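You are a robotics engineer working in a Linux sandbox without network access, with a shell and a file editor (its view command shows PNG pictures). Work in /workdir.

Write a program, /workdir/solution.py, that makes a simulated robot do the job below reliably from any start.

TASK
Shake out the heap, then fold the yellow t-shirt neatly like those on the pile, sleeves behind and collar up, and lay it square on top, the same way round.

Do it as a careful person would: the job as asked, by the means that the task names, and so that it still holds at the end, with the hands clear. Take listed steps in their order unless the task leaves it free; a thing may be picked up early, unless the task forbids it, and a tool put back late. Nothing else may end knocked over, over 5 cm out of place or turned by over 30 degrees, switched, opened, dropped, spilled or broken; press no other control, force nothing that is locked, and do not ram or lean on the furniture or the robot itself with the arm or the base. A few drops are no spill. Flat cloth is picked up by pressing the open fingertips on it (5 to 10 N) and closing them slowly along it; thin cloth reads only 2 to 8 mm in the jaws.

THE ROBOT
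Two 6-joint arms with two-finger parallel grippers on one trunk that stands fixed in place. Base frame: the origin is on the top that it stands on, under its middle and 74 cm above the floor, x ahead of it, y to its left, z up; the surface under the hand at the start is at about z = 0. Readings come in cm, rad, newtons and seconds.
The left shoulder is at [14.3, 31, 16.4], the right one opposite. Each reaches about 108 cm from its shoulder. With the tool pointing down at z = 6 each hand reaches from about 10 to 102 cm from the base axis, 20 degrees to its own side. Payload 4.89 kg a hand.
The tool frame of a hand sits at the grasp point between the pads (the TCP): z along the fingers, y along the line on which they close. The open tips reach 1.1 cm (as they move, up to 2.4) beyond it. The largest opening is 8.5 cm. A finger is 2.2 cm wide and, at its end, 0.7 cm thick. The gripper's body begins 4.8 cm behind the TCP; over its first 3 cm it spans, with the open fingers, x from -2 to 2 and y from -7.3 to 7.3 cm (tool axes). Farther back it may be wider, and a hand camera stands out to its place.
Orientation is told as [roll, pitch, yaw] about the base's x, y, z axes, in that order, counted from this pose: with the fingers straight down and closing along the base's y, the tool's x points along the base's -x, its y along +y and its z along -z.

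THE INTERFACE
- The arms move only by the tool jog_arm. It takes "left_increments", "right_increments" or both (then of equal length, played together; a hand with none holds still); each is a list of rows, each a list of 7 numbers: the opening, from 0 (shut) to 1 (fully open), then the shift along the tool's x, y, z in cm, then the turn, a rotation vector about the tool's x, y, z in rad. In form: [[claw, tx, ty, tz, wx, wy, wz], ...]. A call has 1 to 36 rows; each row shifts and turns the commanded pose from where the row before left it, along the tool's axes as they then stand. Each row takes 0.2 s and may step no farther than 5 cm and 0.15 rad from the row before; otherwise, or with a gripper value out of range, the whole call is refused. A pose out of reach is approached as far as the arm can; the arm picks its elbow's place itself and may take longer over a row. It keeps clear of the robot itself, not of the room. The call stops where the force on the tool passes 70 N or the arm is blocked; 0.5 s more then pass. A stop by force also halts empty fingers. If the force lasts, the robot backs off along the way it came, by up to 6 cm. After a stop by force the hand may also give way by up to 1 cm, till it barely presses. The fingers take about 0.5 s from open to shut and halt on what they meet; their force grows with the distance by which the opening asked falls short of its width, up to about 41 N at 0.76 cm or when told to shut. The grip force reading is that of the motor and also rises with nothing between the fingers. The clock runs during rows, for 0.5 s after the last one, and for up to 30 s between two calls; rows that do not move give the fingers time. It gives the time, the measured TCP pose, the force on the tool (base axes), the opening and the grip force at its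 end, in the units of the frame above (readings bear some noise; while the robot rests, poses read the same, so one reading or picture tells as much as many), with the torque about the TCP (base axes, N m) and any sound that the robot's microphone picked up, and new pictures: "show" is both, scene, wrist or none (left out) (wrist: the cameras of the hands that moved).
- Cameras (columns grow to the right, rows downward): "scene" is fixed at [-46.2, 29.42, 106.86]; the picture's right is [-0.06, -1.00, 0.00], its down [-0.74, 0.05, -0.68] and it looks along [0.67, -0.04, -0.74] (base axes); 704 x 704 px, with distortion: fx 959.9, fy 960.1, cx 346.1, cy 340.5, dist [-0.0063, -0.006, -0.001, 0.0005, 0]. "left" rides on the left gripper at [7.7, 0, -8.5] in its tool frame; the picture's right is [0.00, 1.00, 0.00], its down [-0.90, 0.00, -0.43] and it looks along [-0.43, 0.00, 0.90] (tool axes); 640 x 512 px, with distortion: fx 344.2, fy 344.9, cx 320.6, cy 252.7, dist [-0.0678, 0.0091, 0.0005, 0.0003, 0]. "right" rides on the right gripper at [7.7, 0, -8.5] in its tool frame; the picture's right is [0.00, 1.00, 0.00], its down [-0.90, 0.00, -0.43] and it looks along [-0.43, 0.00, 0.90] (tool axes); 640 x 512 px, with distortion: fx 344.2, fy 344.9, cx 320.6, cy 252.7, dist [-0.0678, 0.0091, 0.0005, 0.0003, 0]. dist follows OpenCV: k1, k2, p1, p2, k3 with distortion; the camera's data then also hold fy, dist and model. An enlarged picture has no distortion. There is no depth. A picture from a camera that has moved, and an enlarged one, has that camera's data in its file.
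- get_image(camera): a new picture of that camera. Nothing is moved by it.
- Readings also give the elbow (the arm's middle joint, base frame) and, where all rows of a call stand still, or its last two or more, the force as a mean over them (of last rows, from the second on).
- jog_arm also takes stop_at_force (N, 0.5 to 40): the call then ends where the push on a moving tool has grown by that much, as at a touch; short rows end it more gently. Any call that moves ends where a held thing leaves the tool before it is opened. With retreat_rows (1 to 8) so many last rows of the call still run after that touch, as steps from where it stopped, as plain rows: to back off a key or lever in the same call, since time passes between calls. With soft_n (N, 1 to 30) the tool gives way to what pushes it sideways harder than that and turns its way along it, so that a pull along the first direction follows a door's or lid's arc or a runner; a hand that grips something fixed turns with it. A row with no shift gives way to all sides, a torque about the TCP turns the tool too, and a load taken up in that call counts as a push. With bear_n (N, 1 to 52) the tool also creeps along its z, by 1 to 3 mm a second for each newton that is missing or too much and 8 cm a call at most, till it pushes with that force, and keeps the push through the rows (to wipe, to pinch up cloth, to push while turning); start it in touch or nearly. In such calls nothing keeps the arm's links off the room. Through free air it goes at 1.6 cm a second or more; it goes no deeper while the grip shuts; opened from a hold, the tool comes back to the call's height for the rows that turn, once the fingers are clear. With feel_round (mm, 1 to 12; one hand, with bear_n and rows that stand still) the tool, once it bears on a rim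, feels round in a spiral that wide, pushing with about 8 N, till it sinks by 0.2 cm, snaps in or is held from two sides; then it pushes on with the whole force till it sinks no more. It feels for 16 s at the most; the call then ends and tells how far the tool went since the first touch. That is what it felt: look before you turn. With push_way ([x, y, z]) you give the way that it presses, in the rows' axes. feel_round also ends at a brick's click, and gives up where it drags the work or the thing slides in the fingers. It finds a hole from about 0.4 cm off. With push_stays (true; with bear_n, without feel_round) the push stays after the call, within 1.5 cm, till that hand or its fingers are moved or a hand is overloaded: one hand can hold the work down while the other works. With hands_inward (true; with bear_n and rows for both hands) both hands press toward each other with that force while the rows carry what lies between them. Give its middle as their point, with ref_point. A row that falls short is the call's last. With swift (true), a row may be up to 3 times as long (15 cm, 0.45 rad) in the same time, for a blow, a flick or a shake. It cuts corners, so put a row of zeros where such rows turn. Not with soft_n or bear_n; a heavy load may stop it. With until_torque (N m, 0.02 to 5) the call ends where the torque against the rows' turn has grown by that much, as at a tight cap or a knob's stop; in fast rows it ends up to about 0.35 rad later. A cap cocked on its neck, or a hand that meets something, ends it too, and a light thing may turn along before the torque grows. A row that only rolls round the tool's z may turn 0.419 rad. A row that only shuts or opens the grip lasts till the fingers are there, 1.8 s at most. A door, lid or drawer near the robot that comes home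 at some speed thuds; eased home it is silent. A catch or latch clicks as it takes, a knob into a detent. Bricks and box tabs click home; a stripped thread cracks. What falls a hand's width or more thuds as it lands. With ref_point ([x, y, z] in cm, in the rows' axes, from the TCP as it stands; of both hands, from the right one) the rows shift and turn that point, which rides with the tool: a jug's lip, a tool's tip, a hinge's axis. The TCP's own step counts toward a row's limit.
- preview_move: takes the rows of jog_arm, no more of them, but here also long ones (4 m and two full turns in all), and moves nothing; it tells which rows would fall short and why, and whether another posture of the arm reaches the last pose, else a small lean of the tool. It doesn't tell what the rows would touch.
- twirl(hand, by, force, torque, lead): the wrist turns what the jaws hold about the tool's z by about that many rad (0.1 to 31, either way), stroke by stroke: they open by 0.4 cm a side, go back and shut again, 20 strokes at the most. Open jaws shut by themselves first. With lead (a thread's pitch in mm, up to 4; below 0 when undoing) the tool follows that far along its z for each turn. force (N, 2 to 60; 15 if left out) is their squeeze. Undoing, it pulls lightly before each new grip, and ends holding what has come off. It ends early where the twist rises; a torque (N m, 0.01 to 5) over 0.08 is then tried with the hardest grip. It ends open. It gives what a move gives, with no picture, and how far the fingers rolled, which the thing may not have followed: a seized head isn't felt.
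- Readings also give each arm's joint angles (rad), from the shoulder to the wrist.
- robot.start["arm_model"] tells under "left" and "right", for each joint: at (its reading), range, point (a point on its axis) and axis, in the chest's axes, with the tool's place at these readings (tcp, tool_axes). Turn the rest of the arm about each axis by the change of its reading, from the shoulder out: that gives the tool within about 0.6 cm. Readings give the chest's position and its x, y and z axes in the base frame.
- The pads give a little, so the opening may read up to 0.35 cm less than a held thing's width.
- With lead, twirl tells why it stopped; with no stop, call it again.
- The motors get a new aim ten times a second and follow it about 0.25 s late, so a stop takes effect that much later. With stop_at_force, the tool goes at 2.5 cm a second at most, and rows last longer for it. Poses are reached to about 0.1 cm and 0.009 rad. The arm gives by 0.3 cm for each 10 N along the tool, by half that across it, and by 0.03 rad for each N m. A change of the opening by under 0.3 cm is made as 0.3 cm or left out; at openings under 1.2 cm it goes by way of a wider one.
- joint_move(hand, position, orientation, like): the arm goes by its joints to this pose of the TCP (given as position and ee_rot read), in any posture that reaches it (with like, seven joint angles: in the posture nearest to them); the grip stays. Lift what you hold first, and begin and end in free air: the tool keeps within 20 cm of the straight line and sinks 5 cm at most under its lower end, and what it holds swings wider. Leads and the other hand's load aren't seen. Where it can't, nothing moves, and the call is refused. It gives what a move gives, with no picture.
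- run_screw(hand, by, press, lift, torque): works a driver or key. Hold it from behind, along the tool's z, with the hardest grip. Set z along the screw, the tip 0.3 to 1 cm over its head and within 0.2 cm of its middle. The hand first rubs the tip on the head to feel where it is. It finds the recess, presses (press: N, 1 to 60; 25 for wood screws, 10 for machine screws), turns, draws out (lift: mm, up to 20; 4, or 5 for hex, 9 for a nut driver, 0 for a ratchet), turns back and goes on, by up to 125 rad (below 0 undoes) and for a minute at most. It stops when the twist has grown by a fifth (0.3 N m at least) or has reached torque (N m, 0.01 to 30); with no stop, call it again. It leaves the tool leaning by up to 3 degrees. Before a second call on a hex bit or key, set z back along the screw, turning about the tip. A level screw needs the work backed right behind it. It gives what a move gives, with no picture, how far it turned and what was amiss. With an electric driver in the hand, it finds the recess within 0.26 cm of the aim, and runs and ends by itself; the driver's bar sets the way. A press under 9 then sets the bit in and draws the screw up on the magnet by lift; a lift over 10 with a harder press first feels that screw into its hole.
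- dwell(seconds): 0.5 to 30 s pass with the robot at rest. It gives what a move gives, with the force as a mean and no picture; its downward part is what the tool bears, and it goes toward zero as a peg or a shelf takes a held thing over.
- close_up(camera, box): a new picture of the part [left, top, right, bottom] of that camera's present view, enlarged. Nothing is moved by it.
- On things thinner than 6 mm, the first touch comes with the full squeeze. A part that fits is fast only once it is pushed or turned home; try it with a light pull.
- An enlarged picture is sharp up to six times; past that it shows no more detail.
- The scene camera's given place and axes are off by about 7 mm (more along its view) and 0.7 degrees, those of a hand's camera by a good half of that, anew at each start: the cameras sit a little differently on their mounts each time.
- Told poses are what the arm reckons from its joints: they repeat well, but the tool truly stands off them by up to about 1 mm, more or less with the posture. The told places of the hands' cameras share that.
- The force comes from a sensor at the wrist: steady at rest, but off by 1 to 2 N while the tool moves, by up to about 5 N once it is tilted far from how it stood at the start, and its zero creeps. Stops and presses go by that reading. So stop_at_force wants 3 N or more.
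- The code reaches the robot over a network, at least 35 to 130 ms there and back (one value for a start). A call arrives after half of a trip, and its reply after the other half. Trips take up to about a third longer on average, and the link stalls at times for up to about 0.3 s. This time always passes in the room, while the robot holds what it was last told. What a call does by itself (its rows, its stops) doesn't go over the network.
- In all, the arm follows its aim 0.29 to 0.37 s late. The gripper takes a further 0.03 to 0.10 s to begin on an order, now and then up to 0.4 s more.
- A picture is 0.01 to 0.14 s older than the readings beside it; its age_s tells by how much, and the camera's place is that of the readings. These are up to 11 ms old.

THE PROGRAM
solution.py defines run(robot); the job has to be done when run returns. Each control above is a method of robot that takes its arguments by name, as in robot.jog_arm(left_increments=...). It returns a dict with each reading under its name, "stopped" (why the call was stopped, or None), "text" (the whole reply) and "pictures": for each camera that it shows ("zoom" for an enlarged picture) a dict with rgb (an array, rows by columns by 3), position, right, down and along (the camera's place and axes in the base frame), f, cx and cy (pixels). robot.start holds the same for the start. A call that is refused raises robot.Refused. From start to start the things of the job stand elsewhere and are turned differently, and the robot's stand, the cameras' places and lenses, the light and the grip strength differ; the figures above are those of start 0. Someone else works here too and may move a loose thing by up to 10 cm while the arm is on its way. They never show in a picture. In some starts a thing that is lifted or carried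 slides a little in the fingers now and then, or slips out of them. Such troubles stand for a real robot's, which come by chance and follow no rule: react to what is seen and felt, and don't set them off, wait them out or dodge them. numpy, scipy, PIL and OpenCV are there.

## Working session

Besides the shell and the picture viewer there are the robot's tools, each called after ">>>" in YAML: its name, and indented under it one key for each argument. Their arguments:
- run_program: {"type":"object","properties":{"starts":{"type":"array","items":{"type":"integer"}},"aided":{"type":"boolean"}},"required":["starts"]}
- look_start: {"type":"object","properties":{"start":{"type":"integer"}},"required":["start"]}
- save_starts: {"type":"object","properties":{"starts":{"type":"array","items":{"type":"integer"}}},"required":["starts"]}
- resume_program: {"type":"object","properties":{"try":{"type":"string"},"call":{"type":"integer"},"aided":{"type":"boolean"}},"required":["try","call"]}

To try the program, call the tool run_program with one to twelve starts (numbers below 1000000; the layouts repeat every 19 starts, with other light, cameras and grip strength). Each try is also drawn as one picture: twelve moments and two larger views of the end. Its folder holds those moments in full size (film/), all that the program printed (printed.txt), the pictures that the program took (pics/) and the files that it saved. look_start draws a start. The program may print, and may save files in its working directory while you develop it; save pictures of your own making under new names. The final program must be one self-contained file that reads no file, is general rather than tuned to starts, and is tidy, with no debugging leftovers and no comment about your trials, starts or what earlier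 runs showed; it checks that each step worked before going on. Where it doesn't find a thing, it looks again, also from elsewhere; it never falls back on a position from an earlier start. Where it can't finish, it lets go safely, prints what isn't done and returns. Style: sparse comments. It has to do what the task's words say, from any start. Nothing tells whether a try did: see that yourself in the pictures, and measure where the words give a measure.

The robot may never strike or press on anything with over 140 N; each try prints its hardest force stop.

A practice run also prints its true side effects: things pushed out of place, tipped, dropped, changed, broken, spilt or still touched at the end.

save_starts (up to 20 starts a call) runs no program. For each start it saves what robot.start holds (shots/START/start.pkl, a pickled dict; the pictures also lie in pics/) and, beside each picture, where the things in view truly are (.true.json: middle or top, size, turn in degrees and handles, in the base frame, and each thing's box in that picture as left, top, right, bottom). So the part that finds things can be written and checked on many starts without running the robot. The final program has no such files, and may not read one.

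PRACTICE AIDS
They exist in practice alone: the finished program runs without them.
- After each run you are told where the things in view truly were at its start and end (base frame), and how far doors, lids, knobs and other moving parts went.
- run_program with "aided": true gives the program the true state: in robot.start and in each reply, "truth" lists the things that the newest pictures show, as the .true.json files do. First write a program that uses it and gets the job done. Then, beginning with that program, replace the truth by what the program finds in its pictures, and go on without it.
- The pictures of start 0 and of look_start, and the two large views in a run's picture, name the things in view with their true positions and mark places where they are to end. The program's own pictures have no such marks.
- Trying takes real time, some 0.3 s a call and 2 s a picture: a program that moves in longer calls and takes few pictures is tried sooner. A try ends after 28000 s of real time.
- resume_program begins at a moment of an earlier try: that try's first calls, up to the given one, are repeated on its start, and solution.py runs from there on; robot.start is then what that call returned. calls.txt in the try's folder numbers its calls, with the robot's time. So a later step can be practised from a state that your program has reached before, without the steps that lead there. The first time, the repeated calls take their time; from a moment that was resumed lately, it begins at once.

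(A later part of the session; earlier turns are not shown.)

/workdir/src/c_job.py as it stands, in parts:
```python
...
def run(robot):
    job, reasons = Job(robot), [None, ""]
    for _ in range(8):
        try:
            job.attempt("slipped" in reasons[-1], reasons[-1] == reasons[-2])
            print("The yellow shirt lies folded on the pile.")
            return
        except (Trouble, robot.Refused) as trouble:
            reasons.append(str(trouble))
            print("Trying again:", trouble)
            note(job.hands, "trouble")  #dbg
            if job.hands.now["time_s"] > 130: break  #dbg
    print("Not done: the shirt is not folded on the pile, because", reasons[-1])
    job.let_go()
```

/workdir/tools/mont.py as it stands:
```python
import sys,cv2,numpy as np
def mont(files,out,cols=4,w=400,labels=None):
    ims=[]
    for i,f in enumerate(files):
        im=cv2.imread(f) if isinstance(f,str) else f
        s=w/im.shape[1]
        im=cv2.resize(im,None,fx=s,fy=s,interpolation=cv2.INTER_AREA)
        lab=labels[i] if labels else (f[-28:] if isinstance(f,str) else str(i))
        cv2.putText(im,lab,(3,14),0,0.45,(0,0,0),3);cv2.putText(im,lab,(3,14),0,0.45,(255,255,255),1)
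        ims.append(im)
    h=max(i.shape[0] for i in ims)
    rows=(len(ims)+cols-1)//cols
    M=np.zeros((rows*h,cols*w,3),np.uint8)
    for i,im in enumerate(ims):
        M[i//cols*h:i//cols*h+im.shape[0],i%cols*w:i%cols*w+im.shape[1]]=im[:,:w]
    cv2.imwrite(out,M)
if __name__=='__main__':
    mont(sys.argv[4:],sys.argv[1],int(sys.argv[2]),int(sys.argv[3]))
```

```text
truly, at the start (base frame, cm): yellow t-shirt middle [30.7, 36.9, 3.5], its own corners (two of the hem, then the upper outer ends) [[22.7, 38.3, 0.2], [30.5, 39.2, 0.1], [31.2, 26.9, 0.1], [25.5, 44.9, 0.3]], the middle of its top edge [39.3, 30.7, 0.2], 17% lying open; folded blue t-shirt middle [21.5, -21.6, 5.2], turned -94.0 degrees; folded red t-shirt middle [21.7, -22.5, 3.1], turned -93.0 degrees; folded grey t-shirt middle [22.3, -22.1, 1.0], turned -96.0 degrees
truly, at the end (base frame, cm): yellow t-shirt middle [20.5, -22.2, 7.7], its own corners (two of the hem, then the upper outer ends) [[31.9, -20.8, 7.0], [30.4, -28.5, 6.6], [20.5, -27.1, 7.8], [26.2, -14.8, 7.8]], the middle of its top edge [33.1, -23.0, 6.3], 27% lying open; folded blue t-shirt middle [21.5, -21.6, 5.2], turned -94.0 degrees; folded red t-shirt middle [21.7, -22.5, 3.1], turned -93.0 degrees; folded grey t-shirt middle [22.3, -22.1, 1.0], turned -96.0 degrees
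hoose: room 1.5 cost 2.9
    line 10.3 sleeve [20.4 20.6 20.8 21. ]
    left [26.7 37.5] [-0. 15. -4.] [36. 12.  5.]
    right [55.6 33.7] [ -0. -15.  16.] [ 36. -24.   4.]
[1567|128] pinched l[26.9, 35.5, 2.8] F[-0.4, 1.1, 8.1] w0.39 r[55.3, 31.7, 2.8] F[0.0, 1.5, 8.5] w0.35
[1618|131] carried l[25.8, 18.7, 4.6] F[0.6, -2.0, 0.2] w0.39 r[53.9, 18.5, 3.7] F[0.1, -1.0, 1.1] w0.35
  v08_look area 820
    truth H [[56.2, 19.3, 3.6], [57.7, 18.6, 1.5]] S [[24.4, 13.4, 1.3], [20.7, 24.2, 1.6]] N [11.6, 18.2, 0.2] open 0.47 top 3.9
    side 1 edge [-1.1 -1.1 -1.2 -1.3 -1.3 -1.3 -1.3 -1.3 -1.2 -1.2 -1.2 -1.3 -1.4] bulge 0.2 hem 48.0 [11.1 17.6] 0.2
    choose: room 2.2 cost 1.3
    left [56.  23.6] [-23. -18.   8.]
    right [56.  10.6] [ 23. -18.  -8.]
    choose: room 2.1 cost 2.2
    land [array([-12.,  29.,  -6.]), array([ 10., -15.,  -3.])]
[1712|144] pinched l[55.7, 23.0, 3.0] F[-2.9, 3.3, 8.1] w0.31 r[55.9, 11.5, 2.7] F[-1.5, -3.4, 10.4] w0.27
[1772|149] carried l[22.5, 23.0, 6.4] F[-0.3, 0.4, -0.9] w0.27 r[20.7, 11.1, 6.4] F[0.4, -0.8, 0.4] w0.27
  v09_look area 416
    truth H [[20.2, 16.4, 6.4], [22.3, 17.7, 5.3]] S [[24.3, 13.3, 1.1], [20.3, 24.3, 1.0]] N [11.6, 18.2, 0.2] open 0.25 top 6.7
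    packet a [ 0.3 23.3] b [-9.9  9.1] nose [np.float64(22.3), np.float64(23.3)] hem 46.6 station 44.9
    choose: room 6.2 cost 0.0
  v10_pile area 442
    truth H [[20.2, 16.4, 6.4], [22.3, 17.7, 5.3]] S [[24.3, 13.3, 1.1], [20.3, 24.3, 1.0]] N [11.6, 18.2, 0.2] open 0.25 top 6.7
pile [ 21.9 -21.7] -3.6 [23.8 21.3  5.6]
    choose: room 1.6 cost 3.7
    place [array([  9., -34., -96.]), array([41., 32., 99.])]
[1974|167] pinched l[30.7, 24.4, 3.1] F[2.1, -0.5, 9.8] w0.86 r[31.9, 10.0, 3.0] F[2.4, -1.2, 9.4] w0.82
    truth H [[36.7, -19.7, 4.8], [35.6, -26.0, 5.0]] S [[37.0, -27.1, 16.0], [37.8, -14.3, 12.2]] N [40.1, -21.1, 3.8] open 0.08 top 28.2 box [[31.1, -30.5, 6.5], [37.5, -32.2, 10.8], [39.8, -11.9, 6.2], [33.1, -14.6, 9.8]]
[2118|176] carried l[12.7, -12.9, 10.7] F[-1.2, 0.2, -0.5] w0.82 r[13.4, -27.4, 10.4] F[0.9, 2.3, 0.6] w0.82
  tight 0.8 (0.8, 'arms', 'heel-box', 3)
    choose: room 3.3 cost 0.0
  v11_end area 468
    truth H [[31.9, -20.8, 7.0], [30.4, -28.5, 6.6]] S [[20.5, -27.1, 7.8], [26.2, -14.8, 7.8]] N [33.1, -23.0, 6.3] open 0.27 top 10.4 box [[9.1, -29.5, 9.2], [28.9, -33.5, 9.1], [34.1, -13.8, 7.5], [11.6, -11.4, 8.6]]
    edges off (rear, right / front, left) [[-0.2, -1.1], [0.4, -1.0]] fill 0.89
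The yellow shirt lies folded on the pile.

start 75: the program ran to its end; ended at 224 s after 93 calls; force stops 0; side effects: none; picture: runs/026_start75/film.png
truly, at the start (base frame, cm): yellow t-shirt middle [22.3, 16.6, 3.5], its own corners (two of the hem, then the upper outer ends) [[15.1, 20.2, 0.2], [22.8, 18.8, 0.1], [19.8, 6.9, 0.1], [19.7, 25.7, 0.3]], the middle of its top edge [28.6, 8.1, 0.2], 17% lying open; folded blue t-shirt middle [25.6, -21.0, 5.2], turned -66.0 degrees; folded red t-shirt middle [26.2, -21.5, 3.1], turned -65.0 degrees; folded grey t-shirt middle [26.5, -20.8, 1.0], turned -68.0 degrees
truly, at the end (base frame, cm): yellow t-shirt middle [24.9, -22.2, 7.8], its own corners (two of the hem, then the upper outer ends) [[29.0, -12.3, 7.1], [34.3, -23.1, 7.6], [28.9, -29.5, 7.7], [25.1, -15.2, 8.4]], the middle of its top edge [39.0, -18.9, 5.1], 28% lying open; folded blue t-shirt middle [25.6, -21.0, 5.2], turned -66.0 degrees; folded red t-shirt middle [26.2, -21.5, 3.1], turned -65.0 degrees; folded grey t-shirt middle [26.5, -20.8, 1.0], turned -68.0 degrees
0.2 -0.3 -0.5 -0.9 -1.3 -1.6 -1.7] bulge 1.7 hem 45.6 [11.8 17.8] -1.3
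    choose: room 2.6 cost 1.1
[2014|154] pinched l[25.3, 24.2, 3.3] F[0.3, 0.4, 4.4] w0.0 r[38.0, -22.0, 38.0] F[-0.1, 0.5, -0.5] w4.28
[2138|167] pinched l[25.3, 23.6, 3.2] F[-0.1, -0.8, 3.9] w0.2 r[38.0, -22.0, 38.0] F[-0.2, 0.4, -0.3] w4.28
[2161|169] carried l[24.8, 17.8, 5.7] F[0.1, 0.5, 0.4] w0.2 r[38.0, -22.0, 38.0] F[-0.1, 0.2, -0.5] w4.28
  v09_look area 724
    truth H [[56.3, 18.5, 2.3], [56.7, 16.9, 1.8]] S [[23.5, 11.0, 3.0], [24.6, 22.8, 2.1]] N [11.3, 17.8, 0.2] open 0.43 top 4.0
    side 1 edge [-0.1 -0.2 -0.2 -0.3 -0.2 -0.2 -0.2 -0.3 -0.5 -0.8 -1.2 -1.5 -1.6] bulge 0.2 hem 45.6 [11.8 17.8] -1.3
    choose: room 2.7 cost 1.3
    left [54.7 22.6] [-23. -18.   6.]
    right [54.2 10.7] [ 23. -18. -10.]
    choose: room 2.0 cost 2.2
    land [array([-10.,  15.,  -5.]), array([ 27., -13.,  -9.])]
[2263|184] pinched l[54.5, 21.9, 2.8] F[-3.2, 3.7, 9.4] w0.44 r[54.2, 11.4, 2.8] F[-0.5, -4.3, 9.1] w0.44
[2300|188] carried l[24.7, 23.4, 6.4] F[-0.3, 0.5, -0.3] w0.44 r[23.1, 12.0, 6.2] F[1.4, -1.6, 0.1] w0.44
  v10_look area 401
    truth H [[23.3, 20.7, 6.4], [22.6, 19.2, 6.7]] S [[23.5, 11.2, 2.4], [24.5, 23.2, 1.0]] N [11.3, 17.8, 0.2] open 0.25 top 7.4
    packet a [ 0.5 24.1] b [-8.1  9.1] nose [np.float64(24.1), np.float64(23.9)] hem 44.5 station 42.8
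    choose: room 9.4 cost 0.0
  v11_pile area 439
    truth H [[23.3, 20.7, 6.4], [22.6, 19.2, 6.7]] S [[23.5, 11.2, 2.4], [24.5, 23.2, 1.0]] N [11.3, 17.8, 0.2] open 0.25 top 7.4
pile [ 25.5 -21. ] 24.3 [23.7 21.2  6.1]
    choose: room 2.1 cost 1.8
    place [array([-22., -28., -60.]), array([ 15.,  10., 116.])]
[2443|206] pinched l[33.6, 25.0, 3.2] F[2.3, 0.3, 8.5] w0.68 r[32.8, 10.7, 3.1] F[2.4, 0.9, 9.1] w0.84
    truth H [[36.2, -10.7, 7.5], [38.8, -19.2, 6.8]] S [[41.1, -22.6, 16.2], [37.4, -9.7, 14.4]] N [41.8, -16.3, 1.7] open 0.08 top 28.5 box [[31.7, -10.3, 10.7], [36.6, -23.5, 8.7], [44.3, -22.0, 21.1], [37.7, -6.2, 19.5]]
[2536|215] carried l[14.1, -16.7, 11.3] F[1.3, -0.7, -0.6] w0.56 r[20.2, -30.6, 11.6] F[-0.4, 2.1, 0.1] w0.8
    choose: room 7.3 cost 0.0
  v12_end area 464
    truth H [[29.0, -12.3, 7.1], [34.3, -23.1, 7.6]] S [[28.9, -29.5, 7.7], [25.1, -15.2, 8.4]] N [39.0, -18.9, 5.1] open 0.28 top 11.1 box [[11.2, -17.5, 8.9], [18.7, -33.4, 9.2], [41.5, -24.2, 5.4], [35.4, -10.0, 7.1]]
    edges off (rear, right / front, left) [[-0.7, -0.3], [2.4, -1.2]] fill 0.86
The yellow shirt lies folded on the pile.
```

```bash
cd /workdir && cat tools/ends.py && python tools/ends.py runs/026_* ; for d in runs/026_*; do echo "$(basename $d): $(grep -h 'length\|_look area\|neck fits\|yoke\|Trying\|across\|fell sh\|stopped' $d/printed.txt | sed 's/ *length /L/; s/ *v[0-9]*_look area /A/; s/ *neck fits /n/; s/.*across.*/X/; s/Trying again: /!/; s/, /,/g' | tr '\n' ' ' | cut -c1-330)"; done
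```

```text
import sys, glob, pickle; sys.path.insert(0,'/workdir/tools')
from geo import *
import re
from mont import mont
ims=[]; labs=[]
for r in sys.argv[1:]:
    fs=sorted(glob.glob(r+'/v*_end.pkl'))
    if not fs: continue
    txt=open(r+'/printed.txt').read()
    m=re.findall(r'^pile \[ *([-\d.]+) +([-\d.]+) *\] ([-\d.]+)',txt,re.M)[-1]; cx,cy,ang=map(float,m)
    for f in fs[-1:]:
        res=18
        im=ortho(load(f),cx-18,cx+18,cy-18,cy+18,res,7.6,grid=False).astype(np.float32)
        im=np.clip(im*(215/max(np.percentile(im,97),1)),0,255).astype(np.uint8)
        c=im.shape[0]/2
        im=cv2.warpAffine(im,cv2.getRotationMatrix2D((c,c),-ang,1),im.shape[:2])
        for d,col in ((0,(255,0,255)),(1.5,(0,160,0))):
            cv2.rectangle(im,(int(c-(10.75+d)*res),int(c-(12.2+d-0.3)*res)),(int(c+(10.75+d)*res),int(c+(12.2+d-0.3)*res)),col,1)
        ims.append(im); labs.append(r)
mont(ims,'/workdir/view/ends.png',min(3,len(ims)),600,labs)
026_start57: L27.0 L48.1 X A1006 n[0.38,0.98,0.34] A1552 n[0.39,0.98,0.92] A1511 n[0.42,0.82,0.77] A1590 n[0.34,0.84,0.97] A1134 A837 !a side did not fold over neatly 
026_start59: L26.8 L49.7 X A1072 n[0.27,0.69,0.27] A1542 n[0.3,0.92,0.87] A1203 A836 A462 
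026_start62: L26.6 L47.5 X A935 n[0.31,0.68,0.21] A1543 n[0.31,0.93,0.92] A1218 A800 A416 
026_start63: L26.2 L48.3 X A1004 n[0.37,0.69,0.23] A1578 n[0.4,0.99,0.91] A1165 A775 A382 
026_start64: L26.1 L48.2 stopped: stopped in row 7 (right hand): the force on the tool changed by as much as was asked; the commanded pose now lies on the row's line,as far along as t X A1033 n[0.37,0.67,0.17] A1586 n[0.36,0.73,0.91] A1209 A799 A387 
026_start66: L25.7 L49.9 X A1085 n[0.38,0.71,0.27] A1582 n[0.34,0.89,0.97] A1167 A805 A384 
026_start67: L27.5 L44.3 L43.9 L46.4 stopped: stopped in row 9 (right hand): the force on the tool changed by as much as was asked; the commanded pose now lies on the row's line,as far along as t X A900 n[0.39,0.69,0.2] A1488 n[0.36,1.01,0.84] A1134 A749 A372 
026_start68: L24.4 L49.3 X A1103 n[0.31,0.7,0.28] A1603 n[0.29,0.97,0.33] A1134 A774 A748 A366 
026_start69: L26.8 L44.4 L42.9 L48.1 X A899 n[0.48,0.68,0.32] A1552 n[0.4,0.98,0.99] A1170 A865 A460 
026_start72: L27.6 L47.0 stopped: stopped in row 8 (right hand): the force on the tool changed by as much as was asked; the commanded pose now lies on the row's line,as far along as t X A990 n[0.64,0.69,0.27] A1560 n[0.36,0.99,0.82] A1192 A815 A411 
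026_start73: L26.8 L49.0 X A1102 n[0.36,0.68,0.28] A1642 n[0.29,0.98,0.96] A1243 A820 A416 
026_start75: L24.9 L48.7 stopped: stopped in row 7 (right hand): the force on the tool changed by as much as was asked; the commanded pose now lies on the row's line,as far along as t X A978 n[0.7,0.65,0.32] A1448 n[0.4,0.99,0.97] A1063 A729 A724 A401 
```

View /workdir/view/ends.png

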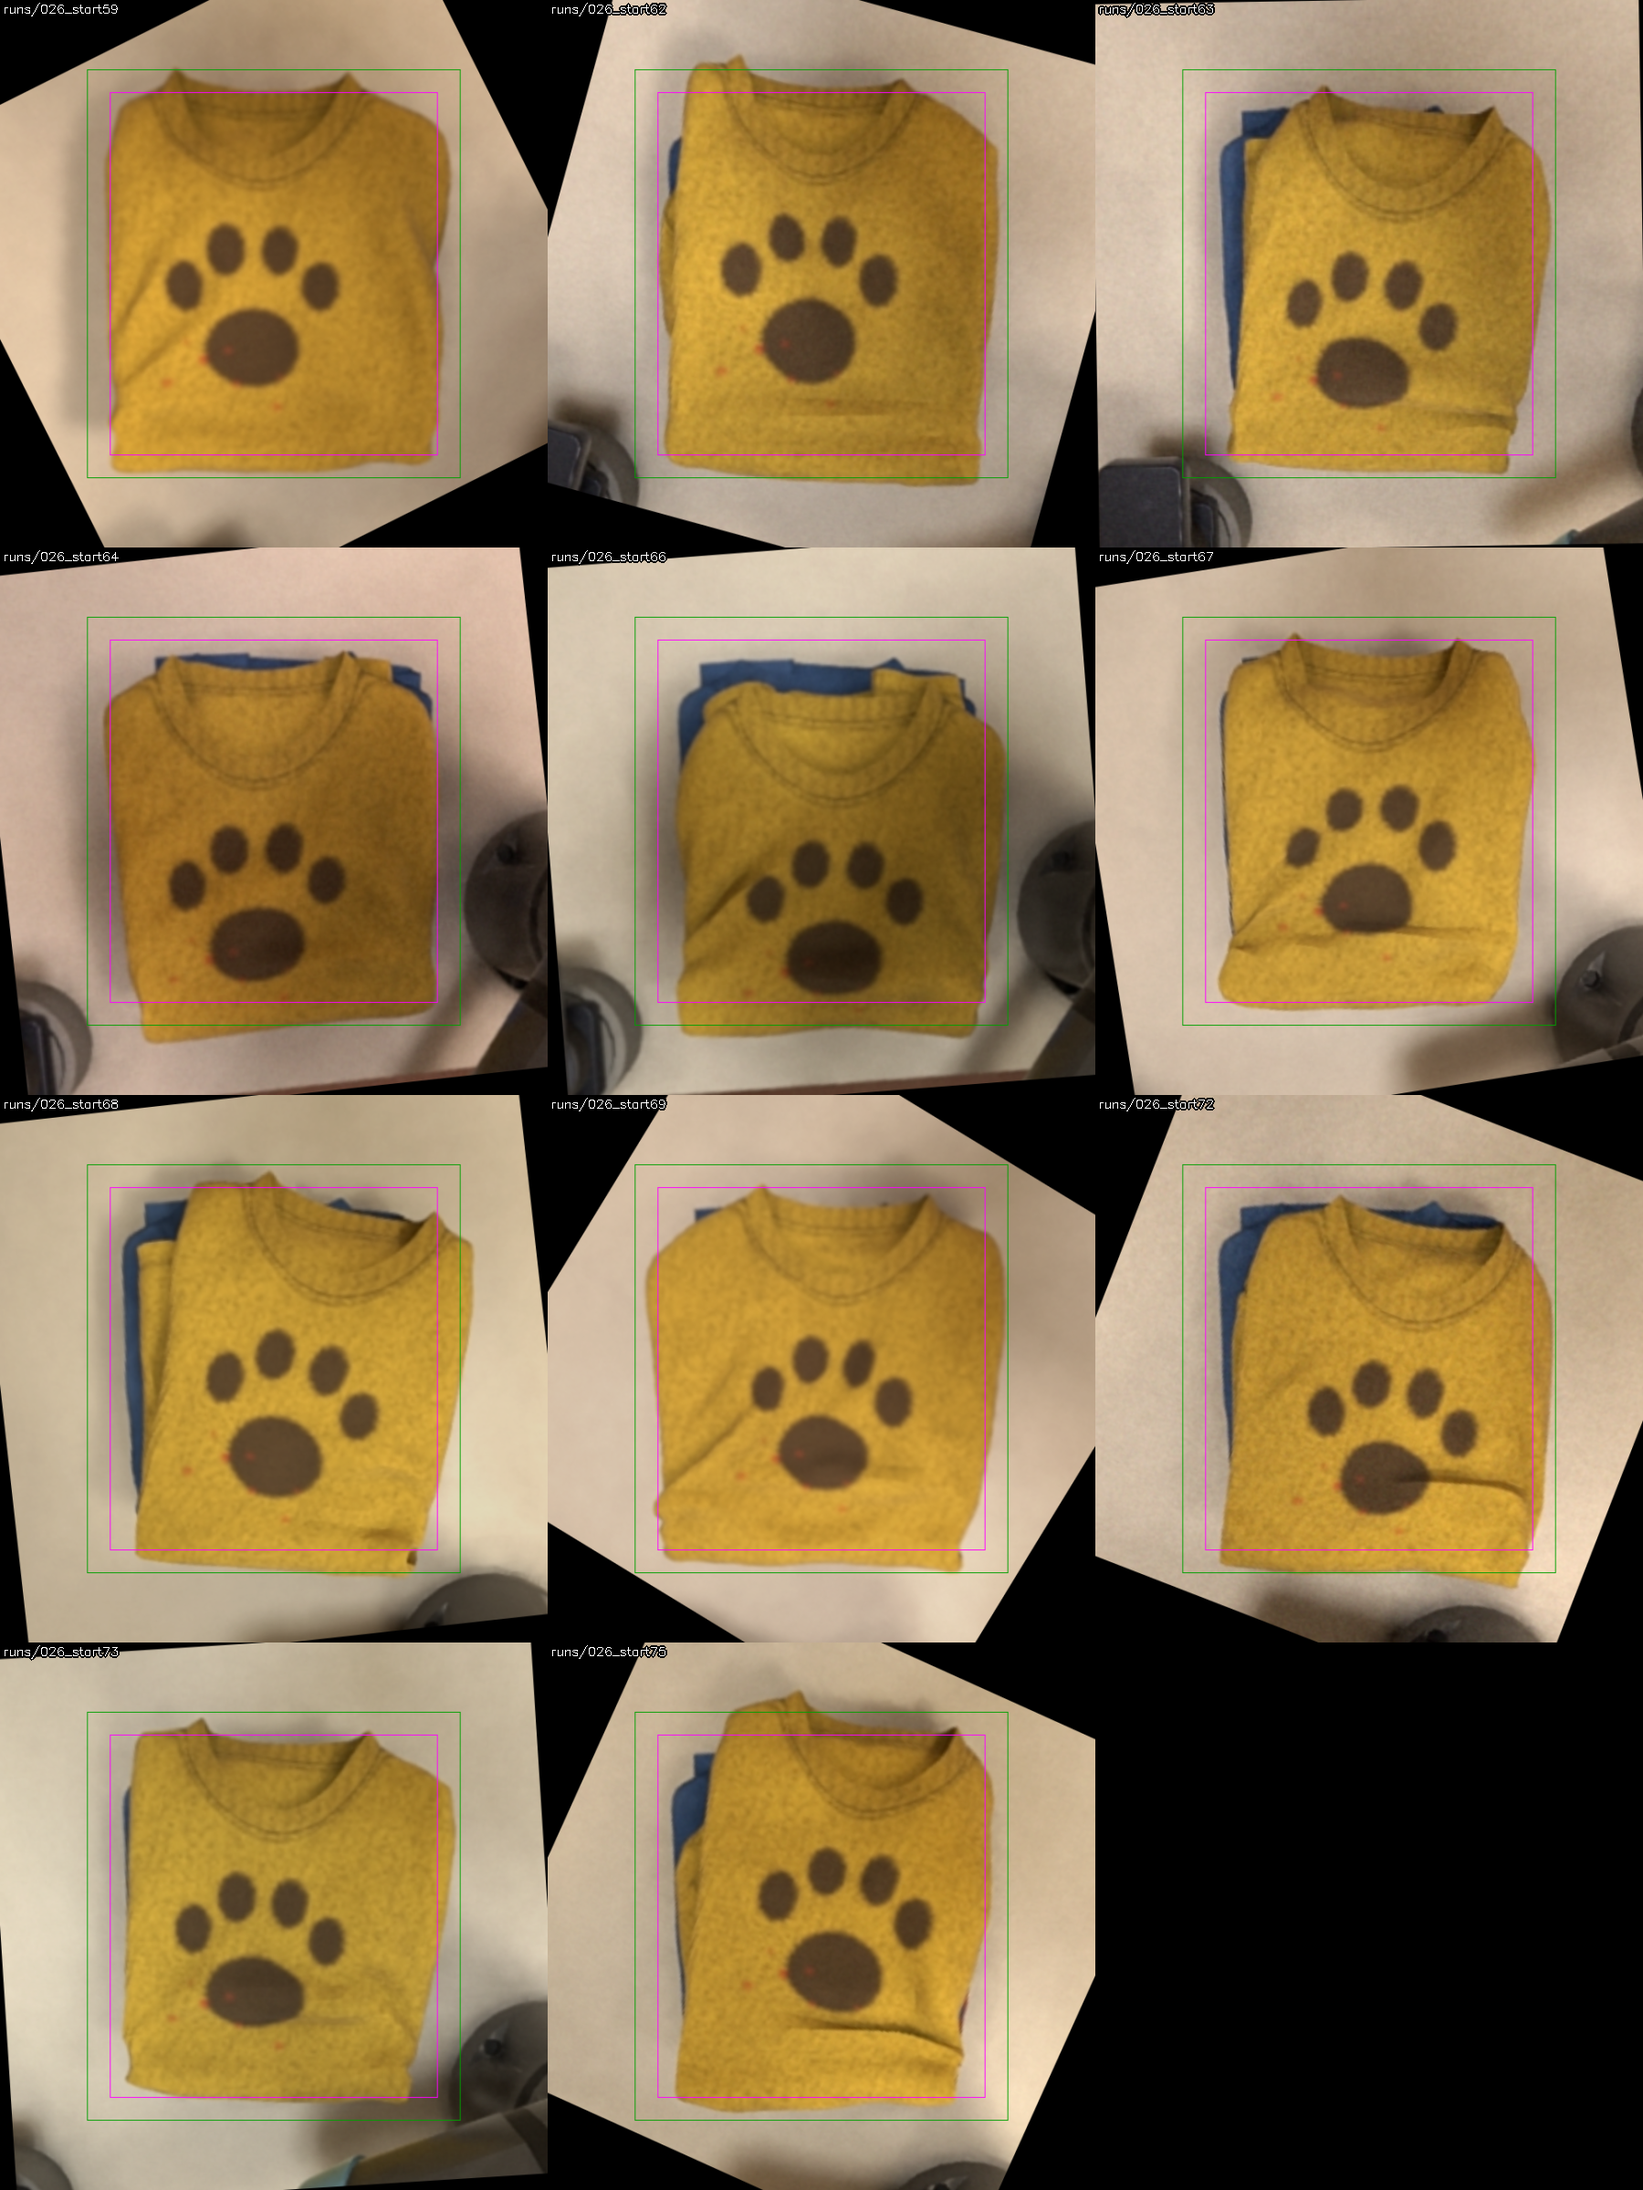

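```bash
cd /workdir && fs=""; for s in 59 64 68 72 75 63; do fs="$fs $(ls runs/026_start$s/pics/*_left.png | tail -1)"; done; python tools/mont.py view/a.png 3 560 $fs; ls runs/026_start68/film; tail -14 runs/026_start68/calls.txt
```

```text
00_0s.png
01_13s.png
02_30s.png
03_41s.png
04_58s.png
05_78s.png
06_97s.png
07_122s.png
08_145s.png
09_167s.png
10_201s.png
11_212s.png
75 184.9 s jog_arm
76 184.9 s get_image
77 187.7 s jog_arm
78 189.2 s jog_arm
79 194.2 s jog_arm
80 196.9 s jog_arm
81 201.2 s jog_arm
82 201.3 s get_image
83 204.5 s jog_arm
84 206.6 s jog_arm
85 208.2 s jog_arm
86 210.2 s jog_arm
87 211.9 s jog_arm
88 211.9 s get_image
```

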